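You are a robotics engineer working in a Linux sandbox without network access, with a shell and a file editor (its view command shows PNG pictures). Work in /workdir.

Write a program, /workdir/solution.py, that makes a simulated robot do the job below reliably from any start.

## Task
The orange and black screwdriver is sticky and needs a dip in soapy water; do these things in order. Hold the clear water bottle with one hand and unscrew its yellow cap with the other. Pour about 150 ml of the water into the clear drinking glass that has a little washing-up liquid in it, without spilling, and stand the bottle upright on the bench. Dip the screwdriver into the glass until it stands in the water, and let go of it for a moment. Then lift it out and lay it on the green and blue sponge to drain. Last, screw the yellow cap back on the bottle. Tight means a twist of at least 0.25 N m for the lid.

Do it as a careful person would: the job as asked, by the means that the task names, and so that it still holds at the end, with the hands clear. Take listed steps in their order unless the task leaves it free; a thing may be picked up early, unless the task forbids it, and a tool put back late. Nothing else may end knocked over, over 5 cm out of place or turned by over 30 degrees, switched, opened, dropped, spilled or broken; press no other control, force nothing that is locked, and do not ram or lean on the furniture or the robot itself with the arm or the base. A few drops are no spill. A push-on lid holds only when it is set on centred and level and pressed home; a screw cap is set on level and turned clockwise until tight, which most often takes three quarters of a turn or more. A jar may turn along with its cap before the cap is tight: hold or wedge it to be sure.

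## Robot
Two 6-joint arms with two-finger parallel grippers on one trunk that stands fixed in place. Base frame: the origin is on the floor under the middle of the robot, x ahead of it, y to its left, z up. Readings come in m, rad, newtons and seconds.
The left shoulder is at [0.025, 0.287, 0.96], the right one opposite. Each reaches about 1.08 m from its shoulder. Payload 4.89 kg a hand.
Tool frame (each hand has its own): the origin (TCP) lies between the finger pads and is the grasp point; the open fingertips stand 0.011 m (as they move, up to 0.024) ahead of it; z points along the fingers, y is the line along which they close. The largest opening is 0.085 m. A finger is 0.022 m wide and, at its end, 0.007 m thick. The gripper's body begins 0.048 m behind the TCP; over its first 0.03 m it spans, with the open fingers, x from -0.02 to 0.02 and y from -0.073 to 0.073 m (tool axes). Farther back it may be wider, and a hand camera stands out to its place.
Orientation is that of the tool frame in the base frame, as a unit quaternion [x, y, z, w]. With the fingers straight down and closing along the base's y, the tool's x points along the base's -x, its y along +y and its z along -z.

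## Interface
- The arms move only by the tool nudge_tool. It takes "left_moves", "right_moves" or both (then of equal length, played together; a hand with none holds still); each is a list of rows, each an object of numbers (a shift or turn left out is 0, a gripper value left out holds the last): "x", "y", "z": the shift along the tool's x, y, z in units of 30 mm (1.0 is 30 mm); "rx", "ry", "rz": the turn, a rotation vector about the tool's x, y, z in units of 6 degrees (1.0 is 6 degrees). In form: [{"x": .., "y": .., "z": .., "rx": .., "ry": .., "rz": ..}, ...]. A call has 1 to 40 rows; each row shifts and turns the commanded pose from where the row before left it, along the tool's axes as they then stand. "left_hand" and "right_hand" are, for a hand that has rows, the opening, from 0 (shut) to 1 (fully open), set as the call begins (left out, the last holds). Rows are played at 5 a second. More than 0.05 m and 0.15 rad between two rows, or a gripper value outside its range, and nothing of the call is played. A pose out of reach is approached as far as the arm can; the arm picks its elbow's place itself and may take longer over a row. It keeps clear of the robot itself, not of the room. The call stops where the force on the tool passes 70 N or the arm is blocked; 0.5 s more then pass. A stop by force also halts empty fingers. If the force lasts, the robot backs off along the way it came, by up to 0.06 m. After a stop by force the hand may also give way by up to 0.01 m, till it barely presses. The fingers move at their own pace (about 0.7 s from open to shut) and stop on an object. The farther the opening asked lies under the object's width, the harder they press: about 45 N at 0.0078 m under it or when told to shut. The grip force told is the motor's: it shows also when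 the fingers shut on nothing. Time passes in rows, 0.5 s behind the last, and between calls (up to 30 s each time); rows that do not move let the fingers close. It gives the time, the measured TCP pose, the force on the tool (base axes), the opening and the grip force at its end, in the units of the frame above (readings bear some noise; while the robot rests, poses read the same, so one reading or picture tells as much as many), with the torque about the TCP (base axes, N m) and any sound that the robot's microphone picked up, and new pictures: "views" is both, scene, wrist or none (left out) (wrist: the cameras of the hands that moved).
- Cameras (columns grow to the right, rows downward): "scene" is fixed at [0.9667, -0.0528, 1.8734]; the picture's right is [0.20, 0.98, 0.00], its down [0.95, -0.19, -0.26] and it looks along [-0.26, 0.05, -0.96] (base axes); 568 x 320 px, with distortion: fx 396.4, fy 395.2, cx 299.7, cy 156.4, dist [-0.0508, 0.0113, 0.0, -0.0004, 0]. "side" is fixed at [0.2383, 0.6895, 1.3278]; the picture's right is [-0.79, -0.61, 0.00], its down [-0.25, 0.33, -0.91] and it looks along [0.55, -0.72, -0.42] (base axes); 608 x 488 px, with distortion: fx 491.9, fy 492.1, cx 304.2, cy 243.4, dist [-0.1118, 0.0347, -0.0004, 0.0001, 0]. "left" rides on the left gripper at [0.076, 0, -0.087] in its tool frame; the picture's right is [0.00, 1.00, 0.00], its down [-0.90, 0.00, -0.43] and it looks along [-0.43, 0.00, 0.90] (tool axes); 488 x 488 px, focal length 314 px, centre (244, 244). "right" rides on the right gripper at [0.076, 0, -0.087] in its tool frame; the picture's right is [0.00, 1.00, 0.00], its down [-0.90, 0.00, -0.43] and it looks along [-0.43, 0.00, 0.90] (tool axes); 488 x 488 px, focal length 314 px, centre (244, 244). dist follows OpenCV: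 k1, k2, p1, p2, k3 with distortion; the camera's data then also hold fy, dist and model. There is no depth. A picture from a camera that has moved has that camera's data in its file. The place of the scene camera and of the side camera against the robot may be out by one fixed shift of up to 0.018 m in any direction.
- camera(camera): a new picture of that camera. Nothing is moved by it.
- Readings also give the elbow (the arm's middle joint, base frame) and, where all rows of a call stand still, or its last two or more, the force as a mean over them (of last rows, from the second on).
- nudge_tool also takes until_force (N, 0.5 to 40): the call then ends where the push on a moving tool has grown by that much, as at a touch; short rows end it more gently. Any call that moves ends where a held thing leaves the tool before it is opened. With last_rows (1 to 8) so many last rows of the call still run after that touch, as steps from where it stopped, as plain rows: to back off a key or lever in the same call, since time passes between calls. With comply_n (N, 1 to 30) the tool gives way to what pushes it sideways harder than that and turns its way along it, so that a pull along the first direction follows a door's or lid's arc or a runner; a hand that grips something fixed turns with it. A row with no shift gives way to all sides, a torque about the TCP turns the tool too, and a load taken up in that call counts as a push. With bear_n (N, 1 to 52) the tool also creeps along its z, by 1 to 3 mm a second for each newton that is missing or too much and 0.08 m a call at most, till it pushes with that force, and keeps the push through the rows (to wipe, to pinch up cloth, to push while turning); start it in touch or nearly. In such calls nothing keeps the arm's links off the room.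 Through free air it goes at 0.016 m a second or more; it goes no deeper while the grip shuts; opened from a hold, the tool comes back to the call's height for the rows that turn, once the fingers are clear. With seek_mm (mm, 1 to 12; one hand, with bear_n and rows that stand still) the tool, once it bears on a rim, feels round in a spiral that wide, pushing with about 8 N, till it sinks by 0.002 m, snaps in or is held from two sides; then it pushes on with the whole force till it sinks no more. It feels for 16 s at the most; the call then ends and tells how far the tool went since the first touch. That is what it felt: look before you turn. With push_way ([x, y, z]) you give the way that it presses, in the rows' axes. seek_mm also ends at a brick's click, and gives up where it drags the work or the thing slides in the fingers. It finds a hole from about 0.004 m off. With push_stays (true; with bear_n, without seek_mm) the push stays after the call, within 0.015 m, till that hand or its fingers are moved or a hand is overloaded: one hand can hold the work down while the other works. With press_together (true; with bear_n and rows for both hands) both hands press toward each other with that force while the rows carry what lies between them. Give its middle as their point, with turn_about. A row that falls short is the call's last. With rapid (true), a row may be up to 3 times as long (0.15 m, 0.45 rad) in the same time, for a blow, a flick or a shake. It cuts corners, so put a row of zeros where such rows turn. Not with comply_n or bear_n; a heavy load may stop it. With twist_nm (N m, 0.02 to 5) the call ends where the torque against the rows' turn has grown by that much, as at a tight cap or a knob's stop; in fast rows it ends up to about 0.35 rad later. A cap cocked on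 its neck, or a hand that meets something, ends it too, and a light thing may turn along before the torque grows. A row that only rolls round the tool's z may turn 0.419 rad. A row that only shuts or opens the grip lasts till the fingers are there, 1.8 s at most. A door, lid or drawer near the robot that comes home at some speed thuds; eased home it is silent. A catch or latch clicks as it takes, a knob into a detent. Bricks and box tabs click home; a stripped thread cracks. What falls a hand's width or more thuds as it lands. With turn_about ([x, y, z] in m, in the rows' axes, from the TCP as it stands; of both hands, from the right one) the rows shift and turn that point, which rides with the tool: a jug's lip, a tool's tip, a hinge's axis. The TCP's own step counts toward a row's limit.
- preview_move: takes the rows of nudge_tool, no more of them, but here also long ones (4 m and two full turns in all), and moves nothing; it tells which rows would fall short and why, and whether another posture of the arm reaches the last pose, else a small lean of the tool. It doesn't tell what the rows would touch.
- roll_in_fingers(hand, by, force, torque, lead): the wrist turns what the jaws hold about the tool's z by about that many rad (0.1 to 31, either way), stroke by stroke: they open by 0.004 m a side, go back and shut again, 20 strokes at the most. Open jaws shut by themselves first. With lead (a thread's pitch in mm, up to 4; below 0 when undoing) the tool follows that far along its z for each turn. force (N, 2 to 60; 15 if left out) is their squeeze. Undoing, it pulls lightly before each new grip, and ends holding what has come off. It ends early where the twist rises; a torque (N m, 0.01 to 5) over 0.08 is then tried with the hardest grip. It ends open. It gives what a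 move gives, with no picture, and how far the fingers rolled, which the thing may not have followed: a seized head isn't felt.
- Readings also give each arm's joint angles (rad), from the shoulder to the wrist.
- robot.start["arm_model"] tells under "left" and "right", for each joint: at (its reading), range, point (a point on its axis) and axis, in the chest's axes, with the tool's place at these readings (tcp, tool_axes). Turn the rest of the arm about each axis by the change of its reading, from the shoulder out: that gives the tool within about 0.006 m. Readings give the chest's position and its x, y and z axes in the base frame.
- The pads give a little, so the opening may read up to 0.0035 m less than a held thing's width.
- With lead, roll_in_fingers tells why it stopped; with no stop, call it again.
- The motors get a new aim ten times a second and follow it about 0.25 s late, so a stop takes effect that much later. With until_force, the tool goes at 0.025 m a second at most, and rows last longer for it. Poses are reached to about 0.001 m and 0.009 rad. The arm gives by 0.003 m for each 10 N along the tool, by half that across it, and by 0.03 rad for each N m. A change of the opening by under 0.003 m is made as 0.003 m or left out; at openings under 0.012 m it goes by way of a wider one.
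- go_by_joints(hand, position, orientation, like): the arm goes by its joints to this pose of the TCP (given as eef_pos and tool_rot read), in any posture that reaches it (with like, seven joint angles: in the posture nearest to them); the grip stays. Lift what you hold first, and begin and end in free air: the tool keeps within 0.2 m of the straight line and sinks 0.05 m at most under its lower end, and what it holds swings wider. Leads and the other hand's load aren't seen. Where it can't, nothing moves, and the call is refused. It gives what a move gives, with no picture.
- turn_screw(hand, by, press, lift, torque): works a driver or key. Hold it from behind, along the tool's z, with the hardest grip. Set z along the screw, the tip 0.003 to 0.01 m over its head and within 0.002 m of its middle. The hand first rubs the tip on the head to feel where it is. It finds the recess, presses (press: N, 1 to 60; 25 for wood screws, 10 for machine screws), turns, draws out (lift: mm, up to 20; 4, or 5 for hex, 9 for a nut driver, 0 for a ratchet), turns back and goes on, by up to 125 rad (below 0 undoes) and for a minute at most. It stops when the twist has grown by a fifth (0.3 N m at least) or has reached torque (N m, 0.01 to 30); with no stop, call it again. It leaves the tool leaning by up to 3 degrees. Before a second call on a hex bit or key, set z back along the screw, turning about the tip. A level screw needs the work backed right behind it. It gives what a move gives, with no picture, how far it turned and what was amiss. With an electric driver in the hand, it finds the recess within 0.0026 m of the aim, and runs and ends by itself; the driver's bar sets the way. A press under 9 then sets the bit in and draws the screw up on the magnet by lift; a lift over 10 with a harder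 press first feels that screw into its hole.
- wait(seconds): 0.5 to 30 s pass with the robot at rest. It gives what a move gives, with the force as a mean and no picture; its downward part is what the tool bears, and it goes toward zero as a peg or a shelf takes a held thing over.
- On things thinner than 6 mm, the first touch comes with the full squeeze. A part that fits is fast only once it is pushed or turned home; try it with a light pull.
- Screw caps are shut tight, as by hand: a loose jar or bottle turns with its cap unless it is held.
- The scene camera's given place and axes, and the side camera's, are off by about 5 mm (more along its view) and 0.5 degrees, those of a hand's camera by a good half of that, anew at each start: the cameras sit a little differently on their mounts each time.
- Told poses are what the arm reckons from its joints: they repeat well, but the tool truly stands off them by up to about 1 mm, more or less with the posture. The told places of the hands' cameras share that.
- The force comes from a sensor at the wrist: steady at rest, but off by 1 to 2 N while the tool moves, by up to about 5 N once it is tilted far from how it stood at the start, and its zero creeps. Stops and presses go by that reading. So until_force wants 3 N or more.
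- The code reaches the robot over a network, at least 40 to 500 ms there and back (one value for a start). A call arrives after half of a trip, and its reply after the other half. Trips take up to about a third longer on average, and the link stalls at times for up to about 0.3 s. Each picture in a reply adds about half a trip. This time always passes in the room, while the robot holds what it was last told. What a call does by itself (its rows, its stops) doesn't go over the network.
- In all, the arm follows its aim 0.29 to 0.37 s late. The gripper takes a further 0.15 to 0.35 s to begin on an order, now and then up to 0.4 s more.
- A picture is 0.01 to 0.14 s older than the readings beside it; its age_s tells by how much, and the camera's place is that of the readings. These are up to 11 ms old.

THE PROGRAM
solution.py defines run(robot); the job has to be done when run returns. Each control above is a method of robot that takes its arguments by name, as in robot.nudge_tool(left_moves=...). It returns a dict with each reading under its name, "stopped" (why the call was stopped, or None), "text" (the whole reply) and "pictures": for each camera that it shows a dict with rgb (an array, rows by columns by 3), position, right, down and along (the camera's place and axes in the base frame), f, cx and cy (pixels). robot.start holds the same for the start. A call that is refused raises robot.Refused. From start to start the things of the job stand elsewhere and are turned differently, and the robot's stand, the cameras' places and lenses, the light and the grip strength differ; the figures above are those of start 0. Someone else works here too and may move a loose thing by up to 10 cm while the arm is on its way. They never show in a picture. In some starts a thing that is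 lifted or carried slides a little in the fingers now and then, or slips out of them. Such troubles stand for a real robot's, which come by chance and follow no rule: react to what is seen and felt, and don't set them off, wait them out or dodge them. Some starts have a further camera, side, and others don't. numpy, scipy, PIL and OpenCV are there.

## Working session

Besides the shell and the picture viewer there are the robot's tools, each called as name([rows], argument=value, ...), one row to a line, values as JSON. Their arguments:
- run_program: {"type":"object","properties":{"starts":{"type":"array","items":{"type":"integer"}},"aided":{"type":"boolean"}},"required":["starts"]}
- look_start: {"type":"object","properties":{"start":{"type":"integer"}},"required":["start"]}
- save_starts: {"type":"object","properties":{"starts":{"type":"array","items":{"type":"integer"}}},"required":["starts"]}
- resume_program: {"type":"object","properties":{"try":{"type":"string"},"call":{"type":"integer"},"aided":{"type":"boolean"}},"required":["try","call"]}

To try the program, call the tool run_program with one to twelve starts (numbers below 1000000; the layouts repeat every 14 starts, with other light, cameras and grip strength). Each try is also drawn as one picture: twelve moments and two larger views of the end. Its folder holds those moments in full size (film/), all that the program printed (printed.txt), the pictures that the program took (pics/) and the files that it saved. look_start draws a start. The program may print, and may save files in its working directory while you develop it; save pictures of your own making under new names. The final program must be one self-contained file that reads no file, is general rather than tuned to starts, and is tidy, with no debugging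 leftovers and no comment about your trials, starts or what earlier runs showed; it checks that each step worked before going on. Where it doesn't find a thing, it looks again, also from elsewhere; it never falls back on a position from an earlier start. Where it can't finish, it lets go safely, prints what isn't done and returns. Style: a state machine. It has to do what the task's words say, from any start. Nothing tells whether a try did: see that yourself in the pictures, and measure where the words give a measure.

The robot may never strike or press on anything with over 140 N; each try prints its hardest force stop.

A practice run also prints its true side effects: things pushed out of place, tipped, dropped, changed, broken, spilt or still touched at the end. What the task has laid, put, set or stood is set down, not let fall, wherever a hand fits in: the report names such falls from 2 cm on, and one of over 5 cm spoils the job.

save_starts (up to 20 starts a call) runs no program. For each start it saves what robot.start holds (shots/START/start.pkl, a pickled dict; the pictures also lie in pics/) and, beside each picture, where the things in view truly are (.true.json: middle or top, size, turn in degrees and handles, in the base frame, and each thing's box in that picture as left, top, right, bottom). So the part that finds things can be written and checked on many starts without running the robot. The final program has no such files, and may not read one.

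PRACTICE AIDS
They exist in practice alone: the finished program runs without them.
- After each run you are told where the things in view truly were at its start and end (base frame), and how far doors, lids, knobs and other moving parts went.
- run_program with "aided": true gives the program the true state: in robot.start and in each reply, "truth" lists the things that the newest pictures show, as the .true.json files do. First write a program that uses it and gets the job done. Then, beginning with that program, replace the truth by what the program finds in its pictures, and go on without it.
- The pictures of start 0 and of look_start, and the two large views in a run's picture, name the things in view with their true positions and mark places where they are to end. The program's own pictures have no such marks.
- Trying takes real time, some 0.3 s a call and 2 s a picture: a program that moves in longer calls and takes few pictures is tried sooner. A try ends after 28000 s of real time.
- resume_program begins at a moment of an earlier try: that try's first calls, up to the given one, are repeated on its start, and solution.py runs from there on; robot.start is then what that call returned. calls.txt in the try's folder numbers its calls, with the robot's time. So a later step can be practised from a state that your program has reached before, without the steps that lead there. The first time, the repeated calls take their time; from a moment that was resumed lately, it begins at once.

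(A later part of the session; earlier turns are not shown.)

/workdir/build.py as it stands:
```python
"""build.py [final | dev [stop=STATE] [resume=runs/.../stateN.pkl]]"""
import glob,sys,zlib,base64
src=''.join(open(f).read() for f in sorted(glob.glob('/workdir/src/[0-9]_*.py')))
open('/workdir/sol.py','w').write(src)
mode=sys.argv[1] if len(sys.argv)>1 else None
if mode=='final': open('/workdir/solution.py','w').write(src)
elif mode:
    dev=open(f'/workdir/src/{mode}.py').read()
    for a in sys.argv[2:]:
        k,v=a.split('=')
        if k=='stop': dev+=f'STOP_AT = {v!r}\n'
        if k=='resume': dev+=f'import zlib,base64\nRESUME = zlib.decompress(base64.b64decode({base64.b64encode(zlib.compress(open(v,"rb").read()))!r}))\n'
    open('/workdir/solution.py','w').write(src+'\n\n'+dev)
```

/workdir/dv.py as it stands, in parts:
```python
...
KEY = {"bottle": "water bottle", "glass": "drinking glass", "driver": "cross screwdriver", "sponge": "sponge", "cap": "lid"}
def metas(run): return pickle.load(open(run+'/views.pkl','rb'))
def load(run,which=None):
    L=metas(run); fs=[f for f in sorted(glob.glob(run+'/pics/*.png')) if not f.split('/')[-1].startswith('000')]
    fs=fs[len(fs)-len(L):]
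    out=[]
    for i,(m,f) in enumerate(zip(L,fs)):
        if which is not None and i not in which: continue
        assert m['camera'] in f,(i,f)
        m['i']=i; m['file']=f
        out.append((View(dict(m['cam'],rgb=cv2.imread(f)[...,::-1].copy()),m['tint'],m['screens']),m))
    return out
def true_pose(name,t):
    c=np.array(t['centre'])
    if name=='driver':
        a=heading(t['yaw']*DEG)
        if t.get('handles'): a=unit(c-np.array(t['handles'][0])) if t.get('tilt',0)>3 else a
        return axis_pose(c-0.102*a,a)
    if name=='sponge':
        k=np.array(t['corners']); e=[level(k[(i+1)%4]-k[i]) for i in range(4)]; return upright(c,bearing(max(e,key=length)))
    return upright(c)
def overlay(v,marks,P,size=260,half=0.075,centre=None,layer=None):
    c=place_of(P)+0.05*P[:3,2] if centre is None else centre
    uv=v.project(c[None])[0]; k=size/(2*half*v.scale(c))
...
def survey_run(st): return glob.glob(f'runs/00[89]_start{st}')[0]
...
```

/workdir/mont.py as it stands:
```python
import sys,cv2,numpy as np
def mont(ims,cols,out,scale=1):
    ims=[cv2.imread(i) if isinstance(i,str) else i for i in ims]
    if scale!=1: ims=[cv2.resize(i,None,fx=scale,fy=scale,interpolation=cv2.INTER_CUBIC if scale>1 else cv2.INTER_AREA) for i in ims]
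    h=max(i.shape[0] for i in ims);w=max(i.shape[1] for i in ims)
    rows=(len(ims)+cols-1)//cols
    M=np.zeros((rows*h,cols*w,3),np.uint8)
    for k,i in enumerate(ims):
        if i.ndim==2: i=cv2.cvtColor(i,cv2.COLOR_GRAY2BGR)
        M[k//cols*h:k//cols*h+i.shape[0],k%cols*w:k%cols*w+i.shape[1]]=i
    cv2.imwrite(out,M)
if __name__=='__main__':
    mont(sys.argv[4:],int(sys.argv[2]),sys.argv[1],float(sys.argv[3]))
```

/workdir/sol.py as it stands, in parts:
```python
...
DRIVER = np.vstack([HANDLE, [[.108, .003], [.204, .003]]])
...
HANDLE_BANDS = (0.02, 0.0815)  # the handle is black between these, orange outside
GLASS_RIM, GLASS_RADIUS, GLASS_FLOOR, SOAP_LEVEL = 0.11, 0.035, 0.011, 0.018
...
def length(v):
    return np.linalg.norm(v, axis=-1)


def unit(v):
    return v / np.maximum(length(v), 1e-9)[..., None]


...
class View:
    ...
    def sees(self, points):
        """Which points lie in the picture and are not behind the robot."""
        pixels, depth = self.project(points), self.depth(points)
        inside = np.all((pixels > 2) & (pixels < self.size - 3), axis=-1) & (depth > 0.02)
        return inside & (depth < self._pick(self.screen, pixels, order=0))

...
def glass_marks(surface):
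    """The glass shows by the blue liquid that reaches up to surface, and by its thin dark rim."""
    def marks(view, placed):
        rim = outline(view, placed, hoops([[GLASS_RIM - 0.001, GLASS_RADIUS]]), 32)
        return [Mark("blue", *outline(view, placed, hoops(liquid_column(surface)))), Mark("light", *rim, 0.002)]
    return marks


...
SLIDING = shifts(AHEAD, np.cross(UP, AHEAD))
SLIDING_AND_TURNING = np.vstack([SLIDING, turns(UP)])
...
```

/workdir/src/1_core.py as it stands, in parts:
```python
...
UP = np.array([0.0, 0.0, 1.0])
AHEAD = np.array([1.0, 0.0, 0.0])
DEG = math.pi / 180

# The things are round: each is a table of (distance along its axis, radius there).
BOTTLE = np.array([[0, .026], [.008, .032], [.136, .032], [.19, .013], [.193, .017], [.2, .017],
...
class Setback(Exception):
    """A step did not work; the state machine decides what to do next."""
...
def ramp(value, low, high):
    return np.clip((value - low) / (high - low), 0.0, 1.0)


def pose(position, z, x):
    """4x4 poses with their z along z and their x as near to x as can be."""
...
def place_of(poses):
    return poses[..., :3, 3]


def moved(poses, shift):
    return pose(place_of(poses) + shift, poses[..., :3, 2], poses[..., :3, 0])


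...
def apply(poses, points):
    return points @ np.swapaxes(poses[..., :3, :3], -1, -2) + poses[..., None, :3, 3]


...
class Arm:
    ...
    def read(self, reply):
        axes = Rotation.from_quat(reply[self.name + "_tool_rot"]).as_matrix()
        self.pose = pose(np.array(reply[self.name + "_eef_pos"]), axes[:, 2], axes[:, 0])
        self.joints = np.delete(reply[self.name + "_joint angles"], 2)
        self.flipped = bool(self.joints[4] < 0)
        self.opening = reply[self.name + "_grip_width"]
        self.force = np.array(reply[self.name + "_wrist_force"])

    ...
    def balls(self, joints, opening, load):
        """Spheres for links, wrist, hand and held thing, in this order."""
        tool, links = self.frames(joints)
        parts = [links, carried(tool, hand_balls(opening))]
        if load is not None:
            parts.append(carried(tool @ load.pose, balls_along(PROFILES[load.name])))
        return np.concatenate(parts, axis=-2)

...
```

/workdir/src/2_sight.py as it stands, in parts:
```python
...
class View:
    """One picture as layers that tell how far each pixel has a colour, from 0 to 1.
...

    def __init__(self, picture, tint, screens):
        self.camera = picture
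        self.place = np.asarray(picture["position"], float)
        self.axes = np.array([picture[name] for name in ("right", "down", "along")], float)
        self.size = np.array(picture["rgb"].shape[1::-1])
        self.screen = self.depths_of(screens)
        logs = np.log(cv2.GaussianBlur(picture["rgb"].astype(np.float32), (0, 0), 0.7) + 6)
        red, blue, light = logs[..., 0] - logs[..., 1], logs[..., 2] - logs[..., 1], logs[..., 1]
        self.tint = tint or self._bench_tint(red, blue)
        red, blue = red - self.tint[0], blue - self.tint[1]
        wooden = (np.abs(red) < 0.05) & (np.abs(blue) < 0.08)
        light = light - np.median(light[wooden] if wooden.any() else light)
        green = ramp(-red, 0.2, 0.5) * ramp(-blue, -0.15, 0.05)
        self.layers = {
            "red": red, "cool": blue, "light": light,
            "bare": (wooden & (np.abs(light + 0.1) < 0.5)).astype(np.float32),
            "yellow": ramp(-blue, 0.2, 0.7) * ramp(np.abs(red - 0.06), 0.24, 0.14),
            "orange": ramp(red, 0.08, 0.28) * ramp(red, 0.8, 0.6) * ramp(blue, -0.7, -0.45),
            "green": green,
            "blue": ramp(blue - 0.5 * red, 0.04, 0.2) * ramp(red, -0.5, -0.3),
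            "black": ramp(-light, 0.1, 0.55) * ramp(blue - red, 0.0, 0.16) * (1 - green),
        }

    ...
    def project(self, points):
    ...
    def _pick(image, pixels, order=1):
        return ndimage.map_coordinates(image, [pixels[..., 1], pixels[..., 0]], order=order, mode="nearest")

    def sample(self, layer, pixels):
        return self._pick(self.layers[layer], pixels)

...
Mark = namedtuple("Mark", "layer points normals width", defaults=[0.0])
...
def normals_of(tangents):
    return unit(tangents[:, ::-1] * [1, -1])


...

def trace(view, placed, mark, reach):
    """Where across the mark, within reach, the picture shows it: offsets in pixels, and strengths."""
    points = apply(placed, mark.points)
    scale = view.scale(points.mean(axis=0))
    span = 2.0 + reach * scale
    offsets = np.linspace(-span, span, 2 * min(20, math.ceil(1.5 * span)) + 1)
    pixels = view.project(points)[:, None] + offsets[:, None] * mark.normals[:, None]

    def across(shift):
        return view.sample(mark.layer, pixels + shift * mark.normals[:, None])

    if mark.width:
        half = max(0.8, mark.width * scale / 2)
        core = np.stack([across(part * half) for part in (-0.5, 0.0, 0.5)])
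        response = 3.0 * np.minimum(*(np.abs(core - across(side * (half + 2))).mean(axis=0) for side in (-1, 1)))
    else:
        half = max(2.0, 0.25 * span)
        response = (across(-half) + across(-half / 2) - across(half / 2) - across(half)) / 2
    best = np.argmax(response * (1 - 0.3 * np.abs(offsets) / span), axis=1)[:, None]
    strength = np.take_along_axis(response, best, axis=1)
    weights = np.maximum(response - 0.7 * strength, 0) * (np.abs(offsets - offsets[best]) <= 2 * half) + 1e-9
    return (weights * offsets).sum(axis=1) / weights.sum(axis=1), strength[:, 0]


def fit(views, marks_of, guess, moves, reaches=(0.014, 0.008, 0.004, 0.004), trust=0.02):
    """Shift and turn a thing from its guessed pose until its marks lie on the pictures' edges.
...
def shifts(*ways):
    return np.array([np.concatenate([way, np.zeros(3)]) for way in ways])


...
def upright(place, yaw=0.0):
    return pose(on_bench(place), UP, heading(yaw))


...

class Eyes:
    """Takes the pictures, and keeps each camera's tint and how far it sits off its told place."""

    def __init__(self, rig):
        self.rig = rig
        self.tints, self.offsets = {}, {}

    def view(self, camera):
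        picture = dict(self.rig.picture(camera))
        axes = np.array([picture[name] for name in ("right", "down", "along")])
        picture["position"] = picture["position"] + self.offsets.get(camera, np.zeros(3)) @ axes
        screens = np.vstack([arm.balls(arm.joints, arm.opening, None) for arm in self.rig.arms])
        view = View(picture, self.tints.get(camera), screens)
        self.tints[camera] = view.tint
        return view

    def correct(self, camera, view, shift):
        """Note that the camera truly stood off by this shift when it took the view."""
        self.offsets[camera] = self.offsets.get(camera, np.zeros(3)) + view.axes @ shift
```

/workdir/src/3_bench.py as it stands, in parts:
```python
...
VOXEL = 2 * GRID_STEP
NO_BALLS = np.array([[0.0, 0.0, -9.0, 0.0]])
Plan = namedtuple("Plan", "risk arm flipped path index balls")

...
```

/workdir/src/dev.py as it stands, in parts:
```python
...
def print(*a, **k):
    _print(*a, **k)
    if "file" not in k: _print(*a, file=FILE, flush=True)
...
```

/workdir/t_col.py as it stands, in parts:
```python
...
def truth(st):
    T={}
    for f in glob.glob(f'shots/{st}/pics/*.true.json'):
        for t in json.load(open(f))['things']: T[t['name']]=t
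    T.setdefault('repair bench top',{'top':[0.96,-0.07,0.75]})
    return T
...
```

```bash
cd /workdir && python3 - <<'EOF'
import re
s=open('src/2_sight.py').read()
s=s.replace('''    def __init__(self, picture, tint, screens):
        self.camera = picture
        self.place = np.asarray(picture["position"], float)
        self.axes = np.array([picture[name] for name in ("right", "down", "along")], float)
''','''    def __init__(self, picture, placed, tint, screens):
        self.camera, self.place, self.axes = picture, place_of(placed), placed[:3, :3].T
''')
s=s.replace('''            "green": green,
''','''            "green": green, "dark": ramp(-light, 0.1, 1.0),
''')
s=s.replace('''def trace(view, placed, mark, reach):''','''def finger_marks(view, placed):
    """Edges of the open fingers' dark pads, as the hand's own camera sees them."""
    edges = np.array([[[.0125, .0425, -.024], [.0125, .0425, .004]], [[.007, .0425, .01], [-.006, .0425, .01]],
                      [[-.011, .0425, .005], [-.011, .0425, -.024]], [[.011, .0485, -.0276], [.011, .0445, -.0276]]])
    lines = [np.linspace(*edge, 8) for edge in np.vstack([edges[:, ::-1], edges * [1, -1, 1]])]
    return [Mark("dark", line, normals_of(np.gradient(view.project(apply(placed, line)), axis=0))) for line in lines]


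def trace(view, placed, mark, reach):''')
i=s.index('class Eyes:')
s=s[:i]+'''class Eyes:
    """Takes the pictures, and keeps each camera's tint and its true pose on what carries it."""

    def __init__(self, rig):
        self.rig = rig
        self.tints, self.mounts = {}, {}

    def view(self, camera):
        picture = self.rig.picture(camera)
        carrier = next((arm.pose for arm in self.rig.arms if arm.name == camera), np.eye(4))
        told = pose(*(np.array(picture[name]) for name in ("position", "along", "right")))
        mount = self.mounts.setdefault(camera, np.linalg.inv(carrier) @ told)
        screens = np.vstack([arm.balls(arm.joints, arm.opening, None) for arm in self.rig.arms])
        view = View(dict(picture, name=camera), carrier @ mount, self.tints.get(camera), screens)
        self.tints[camera] = view.tint
        return view

    def correct(self, views, shift):
        """Note that the camera which took the views sits off by this shift, in its carrier's axes."""
        camera = views[0].camera["name"]
        for view in views:
            view.place = view.place + shift @ self.mounts[camera][:3, :3] @ view.axes
        self.mounts[camera] = moved(self.mounts[camera], shift)

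    def calibrate(self, views):
        """Find a hand camera's place from its open fingers, which alone stay dark in all the views."""
        picture = dict(views[0].camera, rgb=np.max([view.camera["rgb"] for view in views], axis=0))
        backlit = View(picture, self.mounts[picture["name"]], views[0].tint, NO_BALLS)
        fingers = fit([backlit], finger_marks, np.eye(4), shifts(*np.eye(3)), (0.008, 0.004, 0.002, 0.001))
        if fingers.quality < 0.5:
            raise Setback(f"the {picture['name']} camera does not show its fingers")
        self.correct(views, -place_of(fingers.pose))

'''
open('src/2_sight.py','w').write(s)
s=open('src/3_bench.py').read()
s=s.replace('NO_BALLS = np.array([[0.0, 0.0, -9.0, 0.0]])\n','')
open('src/3_bench.py','w').write(s)
s=open('src/1_core.py').read()
s=s.replace('DEG = math.pi / 180\n','DEG = math.pi / 180\nNO_BALLS = np.array([[0.0, 0.0, -9.0, 0.0]])\n')
open('src/1_core.py','w').write(s)
s=open('dv.py').read()
i=s.index('def load('); j=s.index('def true_pose')
s=s[:i]+'''def load(run,which=None):
    L=metas(run); fs=[f for f in sorted(glob.glob(run+'/pics/*.png')) if not f.split('/')[-1].startswith('000')]
    fs=fs[len(fs)-len(L):]
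    def pic(i): return dict(L[i]['cam'],rgb=cv2.imread(fs[i])[...,::-1].copy(),name=L[i]['camera'])
    def told(m): return pose(*(np.array(m['cam'][k]) for k in("position","along","right")))
    eyes=Eyes(None)
    if 'mounts' in L[-1]: eyes.mounts=L[-1]['mounts']
    else:
        for k,c in enumerate(('left','right')):
            idx=[i for i,m in enumerate(L) if m['camera']==c][:2]
            eyes.mounts[c]=np.linalg.inv(L[idx[0]]['arms'][k][0])@told(L[idx[0]])
            eyes.calibrate([View(pic(i),told(L[i]),L[i]['tint'],NO_BALLS) for i in idx])
    out=[]
    for i,(m,f) in enumerate(zip(L,fs)):
        if which is not None and i not in which: continue
        c=m['camera']; assert c in f,(i,f)
        m['i']=i; m['file']=f
        P=m['arms'][c=='right'][0]@eyes.mounts[c] if c in('left','right') else eyes.mounts.get(c,told(m))
        out.append((View(pic(i),P,m['tint'],m['screens']),m))
    return out
'''+s[j:]
open('dv.py','w').write(s)
EOF
python3 build.py; cat > t1.py <<'EOF'
from dv import *
ims=[]
for st,idx in ((2,[6,7,8,9]),(9,[6]),(10,[6]),(12,[6])):
    for v,m in load(f'runs/010_start{st}',idx):
        t=m['truth'].get('water bottle'); P=upright(t['centre']); c=place_of(P)+0.2*UP
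        ims.append(overlay(v,capped_marks,P,size=310,half=0.03,centre=c))
        uv=v.project((c+0.009*UP+np.linspace(-.017,.017,9)[:,None]*v.axes[0]))
        print(st,m['i'],m['camera'],'red',v.sample('red',uv).round(2),'cool',v.sample('cool',uv).round(2),'R',v._pick(v.camera['rgb'][...,0],uv))
print(m['truth']['water bottle'],m['truth'].get('lid'))
for v,m in load('runs/010_start2',[13,16,20,26,28]):
    t=m['truth'].get('water bottle'); print(m['i'],m['state'],m['camera'],t)
    if m['arms'][0][2]: P=m['arms'][0][0]@m['arms'][0][2][1]
    else: P=upright(t['centre'])
    ims.append(overlay(v,ring_marks,P,size=310,half=0.03,centre=apply(P,0.2*UP[None])[0]))
mont(ims,6,'v/a.png',1)
EOF
python3 t1.py
```

```text
2 6 left red [-0.1   0.12  0.13  0.12  0.13  0.06  0.01 -0.13 -0.11] cool [ 0.14 -1.06 -1.22 -1.24 -1.73 -0.89 -0.49  0.05  0.13] R [206 117 113 114 121 182 192 243 213]
2 7 left red [-0.1   0.14  0.12  0.14  0.13  0.1  -0.02 -0.13 -0.11] cool [ 0.12 -1.41 -1.37 -1.35 -1.31 -1.27 -0.25  0.23  0.13] R [197 115 112 108 116 147 231 233 218]
2 8 right red [0.01 0.07 0.12 0.11 0.1  0.11 0.11 0.1  0.05] cool [-0.04 -1.3  -1.49 -1.62 -1.54 -1.59 -1.64 -1.51 -0.17] R [106 190 145 149 152 153 154 156  95]
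2 9 right red [0.08 0.1  0.1  0.11 0.1  0.11 0.11 0.08 0.02] cool [-0.49 -1.12 -1.25 -1.23 -1.25 -1.26 -1.35 -0.95 -0.08] R [ 58 171 175 172 169 171 168 190 114]
9 6 left red [-0.1   0.13  0.13  0.12  0.13  0.08  0.05 -0.14 -0.11] cool [ 0.14 -1.11 -1.26 -1.13 -1.35 -0.96 -0.53  0.11  0.11] R [226 136 127 132 134 183 199 253 240]
10 6 left red [-0.1   0.08  0.08  0.06  0.03  0.01 -0.15 -0.2  -0.09] cool [ 0.09 -0.68 -0.89 -1.   -1.08 -0.78 -0.22 -0.14 -0.27] R [194 134 167 219 250 242 255 255 240]
12 6 left red [ 0.12  0.12  0.1   0.09  0.05  0.01 -0.08 -0.09 -0.1 ] cool [-1.1  -1.18 -0.89 -1.45 -0.82 -0.45 -0.11  0.06  0.12] R [126 125 136 156 218 226 254 208 208]
{'name': 'water bottle', 'centre': [0.68, 0.235, 0.856], 'size': [0.064, 0.064, 0.213], 'yaw': 38.0, 'tilt': 0, 'foot_top_z': [0.75, 0.963]} {'name': 'lid', 'centre': [0.68, 0.235, 0.96], 'size': [0.032, 0.032, 0.013], 'yaw': 38.0, 'tilt': 0, 'foot_top_z': [0.953, 0.966]}
13 POUR right {'name': 'water bottle', 'centre': [0.696, 0.09, 0.876], 'size': [0.064, 0.064, 0.213], 'yaw': -26.0, 'tilt': 0, 'foot_top_z': [0.77, 0.983]}
16 POUR right {'name': 'water bottle', 'centre': [0.693, 0.074, 0.872], 'size': [0.064, 0.064, 0.213], 'yaw': -18.0, 'tilt': 74, 'foot_top_z': [0.806, 0.938]}
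20 POUR right {'name': 'water bottle', 'centre': [0.693, 0.076, 0.882], 'size': [0.064, 0.064, 0.213], 'yaw': -17.0, 'tilt': 82, 'foot_top_z': [0.83, 0.934]}
26 TAKE_DRIVER left {'name': 'water bottle', 'centre': [0.723, 0.079, 0.856], 'size': [0.064, 0.064, 0.213], 'yaw': -1.0, 'tilt': 0, 'foot_top_z': [0.75, 0.963]}
28 TAKE_DRIVER right {'name': 'water bottle', 'centre': [0.723, 0.079, 0.856], 'size': [0.064, 0.064, 0.213], 'yaw': -1.0, 'tilt': 0, 'foot_top_z': [0.75, 0.963]}
```

View /workdir/v/a.png

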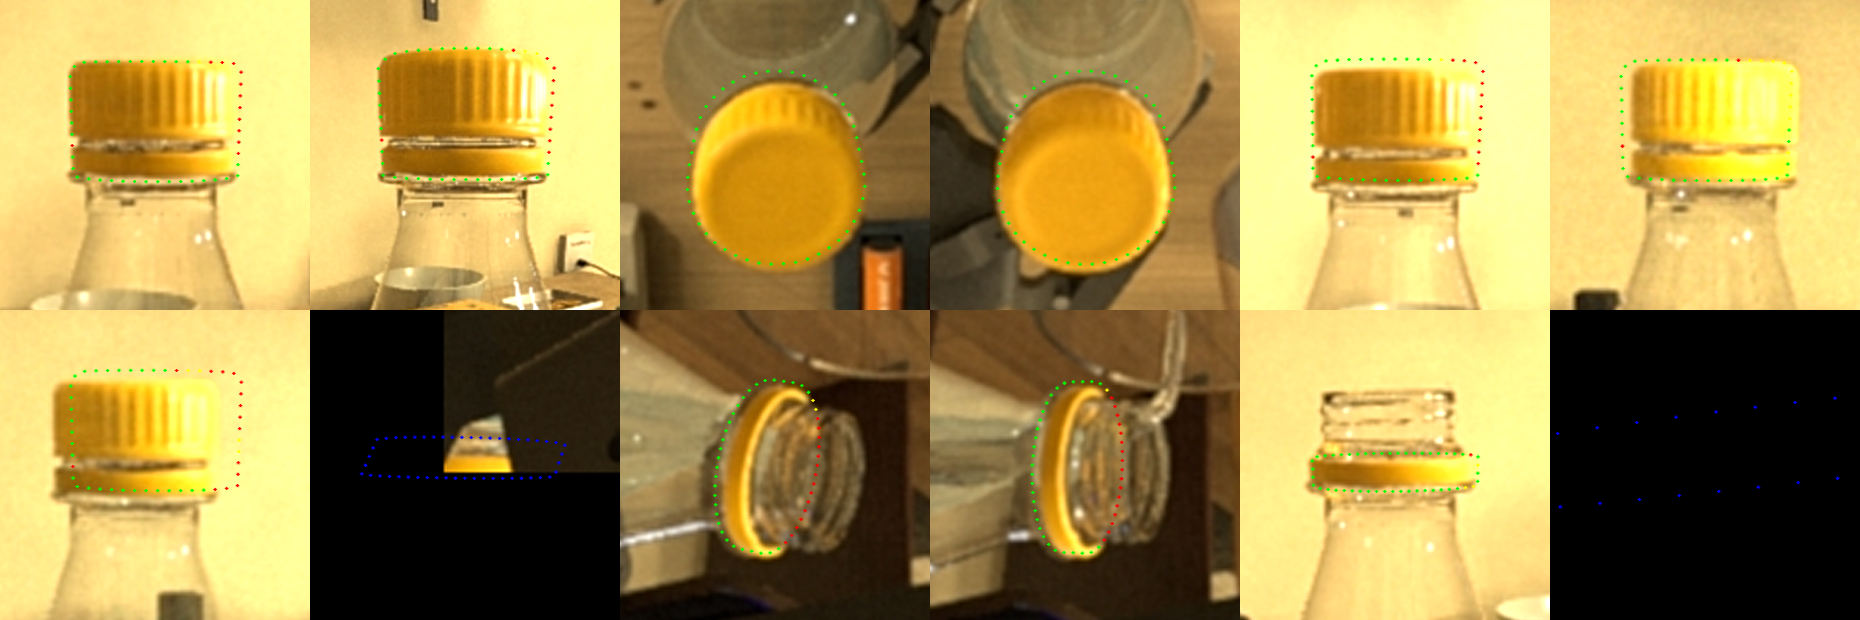

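```bash
cd /workdir && cat > t1.py <<'EOF'
from dv import *
E=[]
for st in range(14):
    for v,m in load(survey_run(st))[:5]:
        if m['camera']=='scene': continue
        T=truth(st)
        raw=np.array(m['cam']['position']); 
        for name,mk,mv in(('bottle',capped_marks,SLIDING),('sponge',sponge_marks,SLIDING_AND_TURNING),('glass',glass_marks(SOAP_LEVEL),SLIDING),('driver',driver_marks,SLIDING_AND_TURNING)):
            t=T[KEY[name]]; P=true_pose(name,t)
            a=fit([v],mk,P,mv)
            if a.quality<0.8: continue
            keep=v.place; v.place=raw; b=fit([v],mk,P,mv); v.place=keep
            E.append((st,m['camera']=='right',['bottle','sponge','glass','driver'].index(name),*(1000*place_of(a.pose-P)[:2]),*(1000*place_of(b.pose-P)[:2])))
E=np.array(E,float)
for k,n in enumerate(['bottle','sponge','glass','driver']):
    e=E[E[:,2]==k]; print(n,len(e),'cal mean',e[:,3:5].mean(0),'std',e[:,3:5].std(0),'raw mean',e[:,5:].mean(0),'std',e[:,5:].std(0))
for st in range(14):
    print(st,*[ (E[(E[:,0]==st)&(E[:,1]==r)&(E[:,2]<3)][:,3:].mean(0).round(1)) for r in(0,1)])
ims=[]
L=metas('runs/010_start2')
for v,m in load('runs/010_start2',[10,11,25,26]+list(range(52,66))):
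    t=m['truth'].get('water bottle')
    if not t: continue
    P=upright(t['centre']); c=apply(P,0.2*UP[None])
    if v.sees(c)[0] and len(ims)<12: ims.append(overlay(v,None,P,size=300,half=0.035,centre=c[0])); print(m['i'],m['state'],m['camera'],round(length(c[0]-v.place),3))
mont(ims,6,'v/a.png',1)
EOF
python3 t1.py 2>&1 | grep -v Warn
```

```text
  print(st,*[ (E[(E[:,0]==st)&(E[:,1]==r)&(E[:,2]<3)][:,3:].mean(0).round(1)) for r in(0,1)])
  ret = um.true_divide(
bottle 25 cal mean [1.231 0.147] std [1.458 1.326] raw mean [ 0.866 -0.029] std [2.86  2.893]
sponge 29 cal mean [0.682 0.759] std [2.239 1.366] raw mean [0.715 1.189] std [3.644 2.851]
glass 39 cal mean [0.602 0.261] std [2.099 2.266] raw mean [0.283 0.388] std [3.2   3.408]
driver 24 cal mean [ 0.674 -1.122] std [2.707 2.821] raw mean [ 0.371 -1.695] std [3.596 3.372]
0 [ 3.3 -0.3  4.5  1.2] [1.3 1.2 0.4 2.6]
1 [ 0.6  0.6  0.7 -1.3] [ 2.  -4.8  2.4 -7.9]
2 [-0.2 -1.4  1.8 -4. ] [2.5 1.6 0.7 2. ]
3 [2.1 0.5 2.  1.6] [ 3.9 -0.8  4.9 -0.7]
4 [1.8 3.  3.7 2.5] [ 1.8 -0.7  3.1 -3.2]
5 [-1.3  2.8 -3.7  3.2] [ 0.  -1.1 -2.4 -2.6]
6 [0.3 0.4 0.6 1.7] [-0.2 -0.5  0.1  0.8]
7 [-0.8  2.1 -2.6  1.1] [-1.8 -1.9 -3.1  0.3]
8 [2.9 1.  6.5 4. ] [ 0.8 -3.2  0.7 -5.4]
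9 [0.8 1.8 0.1 4.6] [2.6 1.1 5.6 1.7]
10 [ 0.2  2.  -2.2  4.3] [-1.5 -0.4 -2.6 -1.6]
11 [-0.3  0.5 -1.2  1.9] [ 2.7 -0.3  1.5 -2.6]
12 [-2.5 -1.1 -4.3  0.4] [nan nan nan nan]
13 [2.3 0.9 5.  0.4] [ 1.1  0.   0.6 -3.9]
25 STAND_BOTTLE scene 0.86
26 TAKE_DRIVER left 0.221
53 DIP left 0.243
55 TAKE_DRIVER left 0.243
56 TAKE_DRIVER right 0.273
57 TAKE_DRIVER scene 0.858
58 TAKE_DRIVER right 0.203
61 DRAIN scene 0.858
63 TAKE_CAP scene 0.858
```

View /workdir/v/a.png

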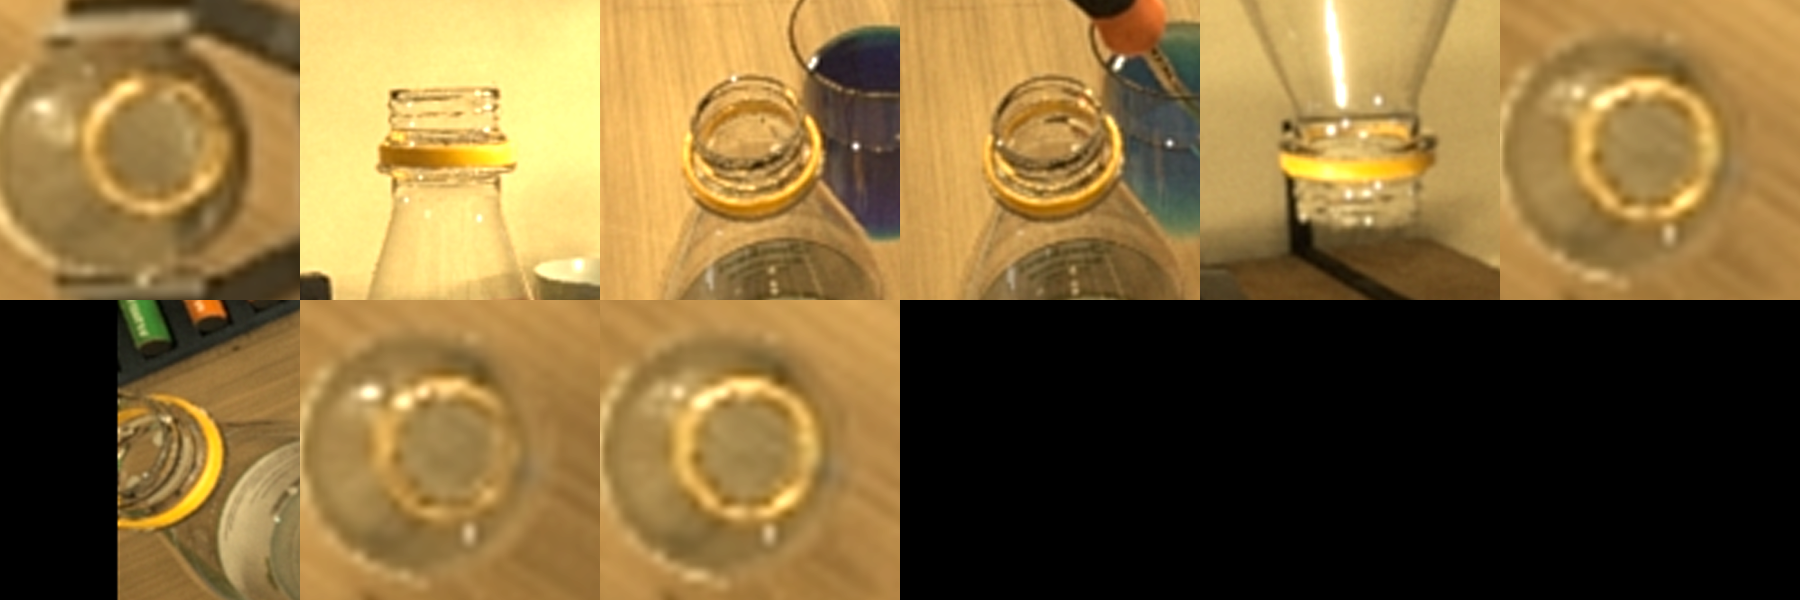

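```bash
cd /workdir && cat > t1.py <<'EOF'
from dv import *
L=metas('runs/010_start2')
for i,m in enumerate(L):
    if m['state'] in('TAKE_DRIVER','DIP','DRAIN'):
        t=m['truth'].get(KEY['driver']); print(i,m['state'],m['camera'],m['rest'],[a[2] and a[2][0] for a in m['arms']],t and {k:t[k] for k in t if k!='name'} if i in(28,32,36,53,54,55,56,59,60,62) else '')
ims=[]
for v,m in load('runs/010_start2',[28,29,36,37]):
    t=m['truth'].get(KEY['driver'])
    if not t: continue
    P=true_pose('driver',t); ims.append(overlay(v,driver_marks,P,size=900,half=0.085,centre=apply(P,0.075*UP[None])[0]))
mont(ims[:2],2,'v/a.png',1)
EOF
python3 t1.py 2>&1 | grep -v Warn
```

```text
26 TAKE_DRIVER left bench [None, None] 
27 TAKE_DRIVER scene bench [None, None] 
28 TAKE_DRIVER right bench [None, None] {'centre': [0.779, -0.346, 0.765], 'size': [0.204, 0.034, 0.031], 'yaw': -5.0, 'tilt': 0, 'foot_top_z': [0.75, 0.781], 'handles': [[0.723, -0.341, 0.765]]}
29 TAKE_DRIVER right bench [None, None] 
30 DIP left bench [None, 'driver'] 
31 DIP right bench [None, 'driver'] 
32 TAKE_DRIVER right bench [None, None] {'centre': [0.833, -0.2, 0.765], 'size': [0.204, 0.034, 0.031], 'yaw': 0.0, 'tilt': 0, 'foot_top_z': [0.75, 0.781], 'handles': [[0.777, -0.2, 0.765]]}
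33 TAKE_DRIVER scene bench [None, None] 
34 TAKE_DRIVER right bench [None, None] 
35 TAKE_DRIVER right bench [None, None] 
36 DIP left bench [None, 'driver'] {'centre': [0.619, -0.036, 0.985], 'size': [0.204, 0.034, 0.031], 'yaw': 1.0, 'tilt': 79, 'foot_top_z': [0.881, 1.09], 'handles': [[0.604, -0.036, 1.04]]}
37 DIP right bench [None, 'driver'] 
38 TAKE_DRIVER right bench [None, None] 
39 TAKE_DRIVER scene bench [None, None] 
40 TAKE_DRIVER right bench [None, None] 
41 TAKE_DRIVER right bench [None, None] 
42 DIP left bench [None, 'driver'] 
43 DIP right bench [None, 'driver'] 
44 TAKE_DRIVER right bench [None, None] 
45 TAKE_DRIVER scene bench [None, None] 
46 TAKE_DRIVER right bench [None, None] 
47 TAKE_DRIVER right bench [None, None] 
48 TAKE_DRIVER scene bench [None, None] 
49 TAKE_DRIVER right bench [None, None] 
50 TAKE_DRIVER scene bench [None, None] 
51 TAKE_DRIVER right bench [None, None] 
52 TAKE_DRIVER right bench [None, None] 
53 DIP left bench [None, 'driver'] {'centre': [0.701, -0.062, 0.986], 'size': [0.204, 0.034, 0.031], 'yaw': 151.0, 'tilt': 77, 'foot_top_z': [0.882, 1.09], 'handles': [[0.714, -0.068, 1.04]]}
54 DIP right bench [None, 'driver'] {'centre': [0.701, -0.062, 0.986], 'size': [0.204, 0.034, 0.031], 'yaw': 151.0, 'tilt': 77, 'foot_top_z': [0.882, 1.09], 'handles': [[0.714, -0.068, 1.04]]}
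55 TAKE_DRIVER left glass [None, None] {'centre': [0.673, -0.038, 0.854], 'size': [0.204, 0.034, 0.031], 'yaw': 156.0, 'tilt': 64, 'foot_top_z': [0.755, 0.954], 'handles': [[0.697, -0.049, 0.904]]}
56 TAKE_DRIVER right glass [None, None] {'centre': [0.673, -0.038, 0.854], 'size': [0.204, 0.034, 0.031], 'yaw': 156.0, 'tilt': 64, 'foot_top_z': [0.755, 0.954], 'handles': [[0.697, -0.049, 0.904]]}
57 TAKE_DRIVER scene glass [None, None] 
58 TAKE_DRIVER right glass [None, None] 
59 TAKE_DRIVER right glass [None, None] {'centre': [0.673, -0.038, 0.854], 'size': [0.204, 0.034, 0.031], 'yaw': 156.0, 'tilt': 64, 'foot_top_z': [0.755, 0.954], 'handles': [[0.697, -0.049, 0.904]]}
60 DRAIN right glass [None, 'driver'] {'centre': [0.693, 0.276, 0.896], 'size': [0.204, 0.034, 0.031], 'yaw': 61.0, 'tilt': 14, 'foot_top_z': [0.871, 0.921], 'handles': [[0.666, 0.226, 0.892]]}
61 DRAIN scene glass [None, 'driver'] 
62 TAKE_DRIVER right sponge [None, None] {'centre': [0.693, 0.279, 0.796], 'size': [0.204, 0.034, 0.031], 'yaw': 60.0, 'tilt': 16, 'foot_top_z': [0.772, 0.819], 'handles': [[0.665, 0.23, 0.797]]}
```

View /workdir/v/a.png

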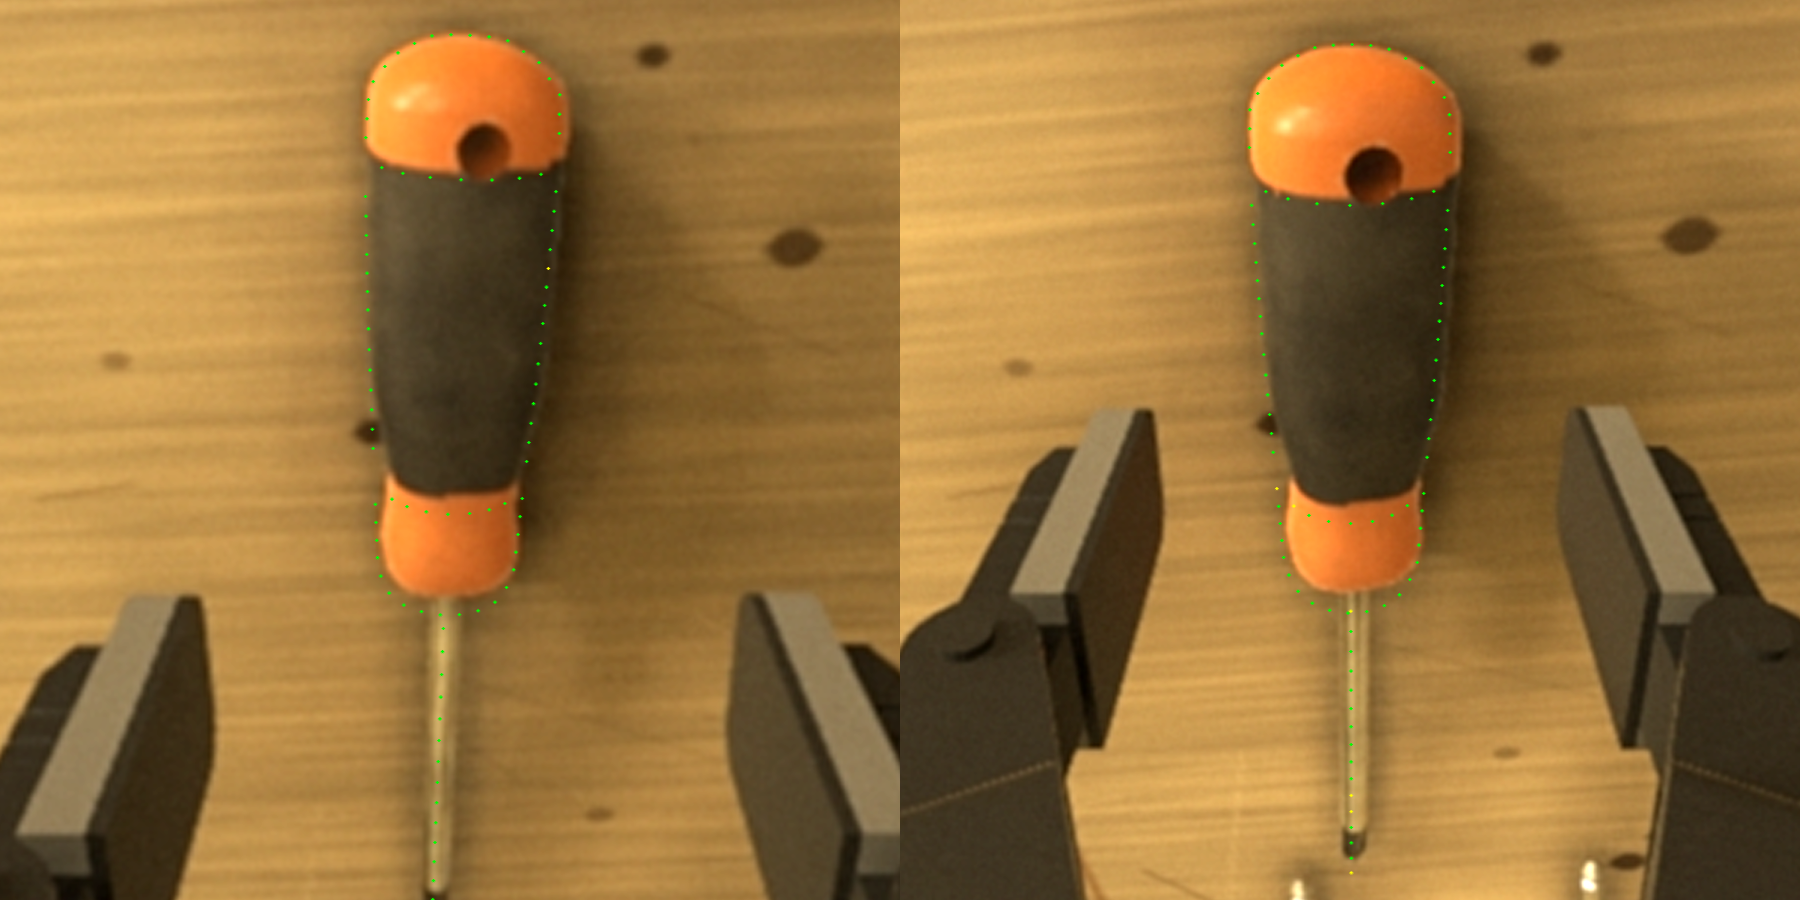

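```bash
cd /workdir && sed -i "s/if t.get('handles'): a=unit(c-np.array(t\['handles'\]\[0\])) if t.get('tilt',0)>3 else a/if t.get('tilt',0)>3: a=unit(c-np.array(t['handles'][0]))/" dv.py && cat > t1.py <<'EOF'
from dv import *
def unroll(v,P,k=4200):
    a=P[:3,2]; side=unit(np.cross(a,place_of(P)+0.1*a-v.place))
    s=np.arange(-0.01,0.215,1/k); r=np.arange(-0.024,0.024,1/k)
    uv=v.project(place_of(P)+s[None,:,None]*a+r[:,None,None]*side).astype(np.float32)
    im=cv2.convertScaleAbs(cv2.remap(np.ascontiguousarray(v.camera['rgb'][...,::-1]),uv[...,0],uv[...,1],cv2.INTER_CUBIC),alpha=1.5)
    for x,rr in DRIVER:
        for g in(1,-1): cv2.circle(im,(int((x+0.01)*k),int((g*rr+0.024)*k)),2,(0,255,0),-1)
    for x in np.arange(0,0.21,0.01): cv2.line(im,(int((x+0.01)*k),0),(int((x+0.01)*k),8),(255,255,255))
    for x in HANDLE_BANDS: cv2.line(im,(int((x+0.01)*k),10),(int((x+0.01)*k),25),(0,255,0))
    return im
if __name__=='__main__':
  ims=[]
  for v,m in load('runs/010_start2',[28,35,41,30,36,42,53,55,56,62]):
    t=m['truth'].get(KEY['driver'])
    P=true_pose('driver',t); ims.append(unroll(v,P)); d=place_of(P)+0.1*P[:3,2]-v.place; print(m['i'],round(length(d),2),round(float(np.degrees(np.arccos(unit(d)@P[:3,2])))))
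  mont(ims,2,'v/a.png',1)
EOF
python3 t1.py 2>&1 | grep -v Warn
```

```text
28 0.24 59
30 0.33 68
35 0.2 50
36 0.33 69
41 0.2 49
42 0.33 68
53 0.33 68
55 0.39 55
56 0.19 105
62 0.23 32
```

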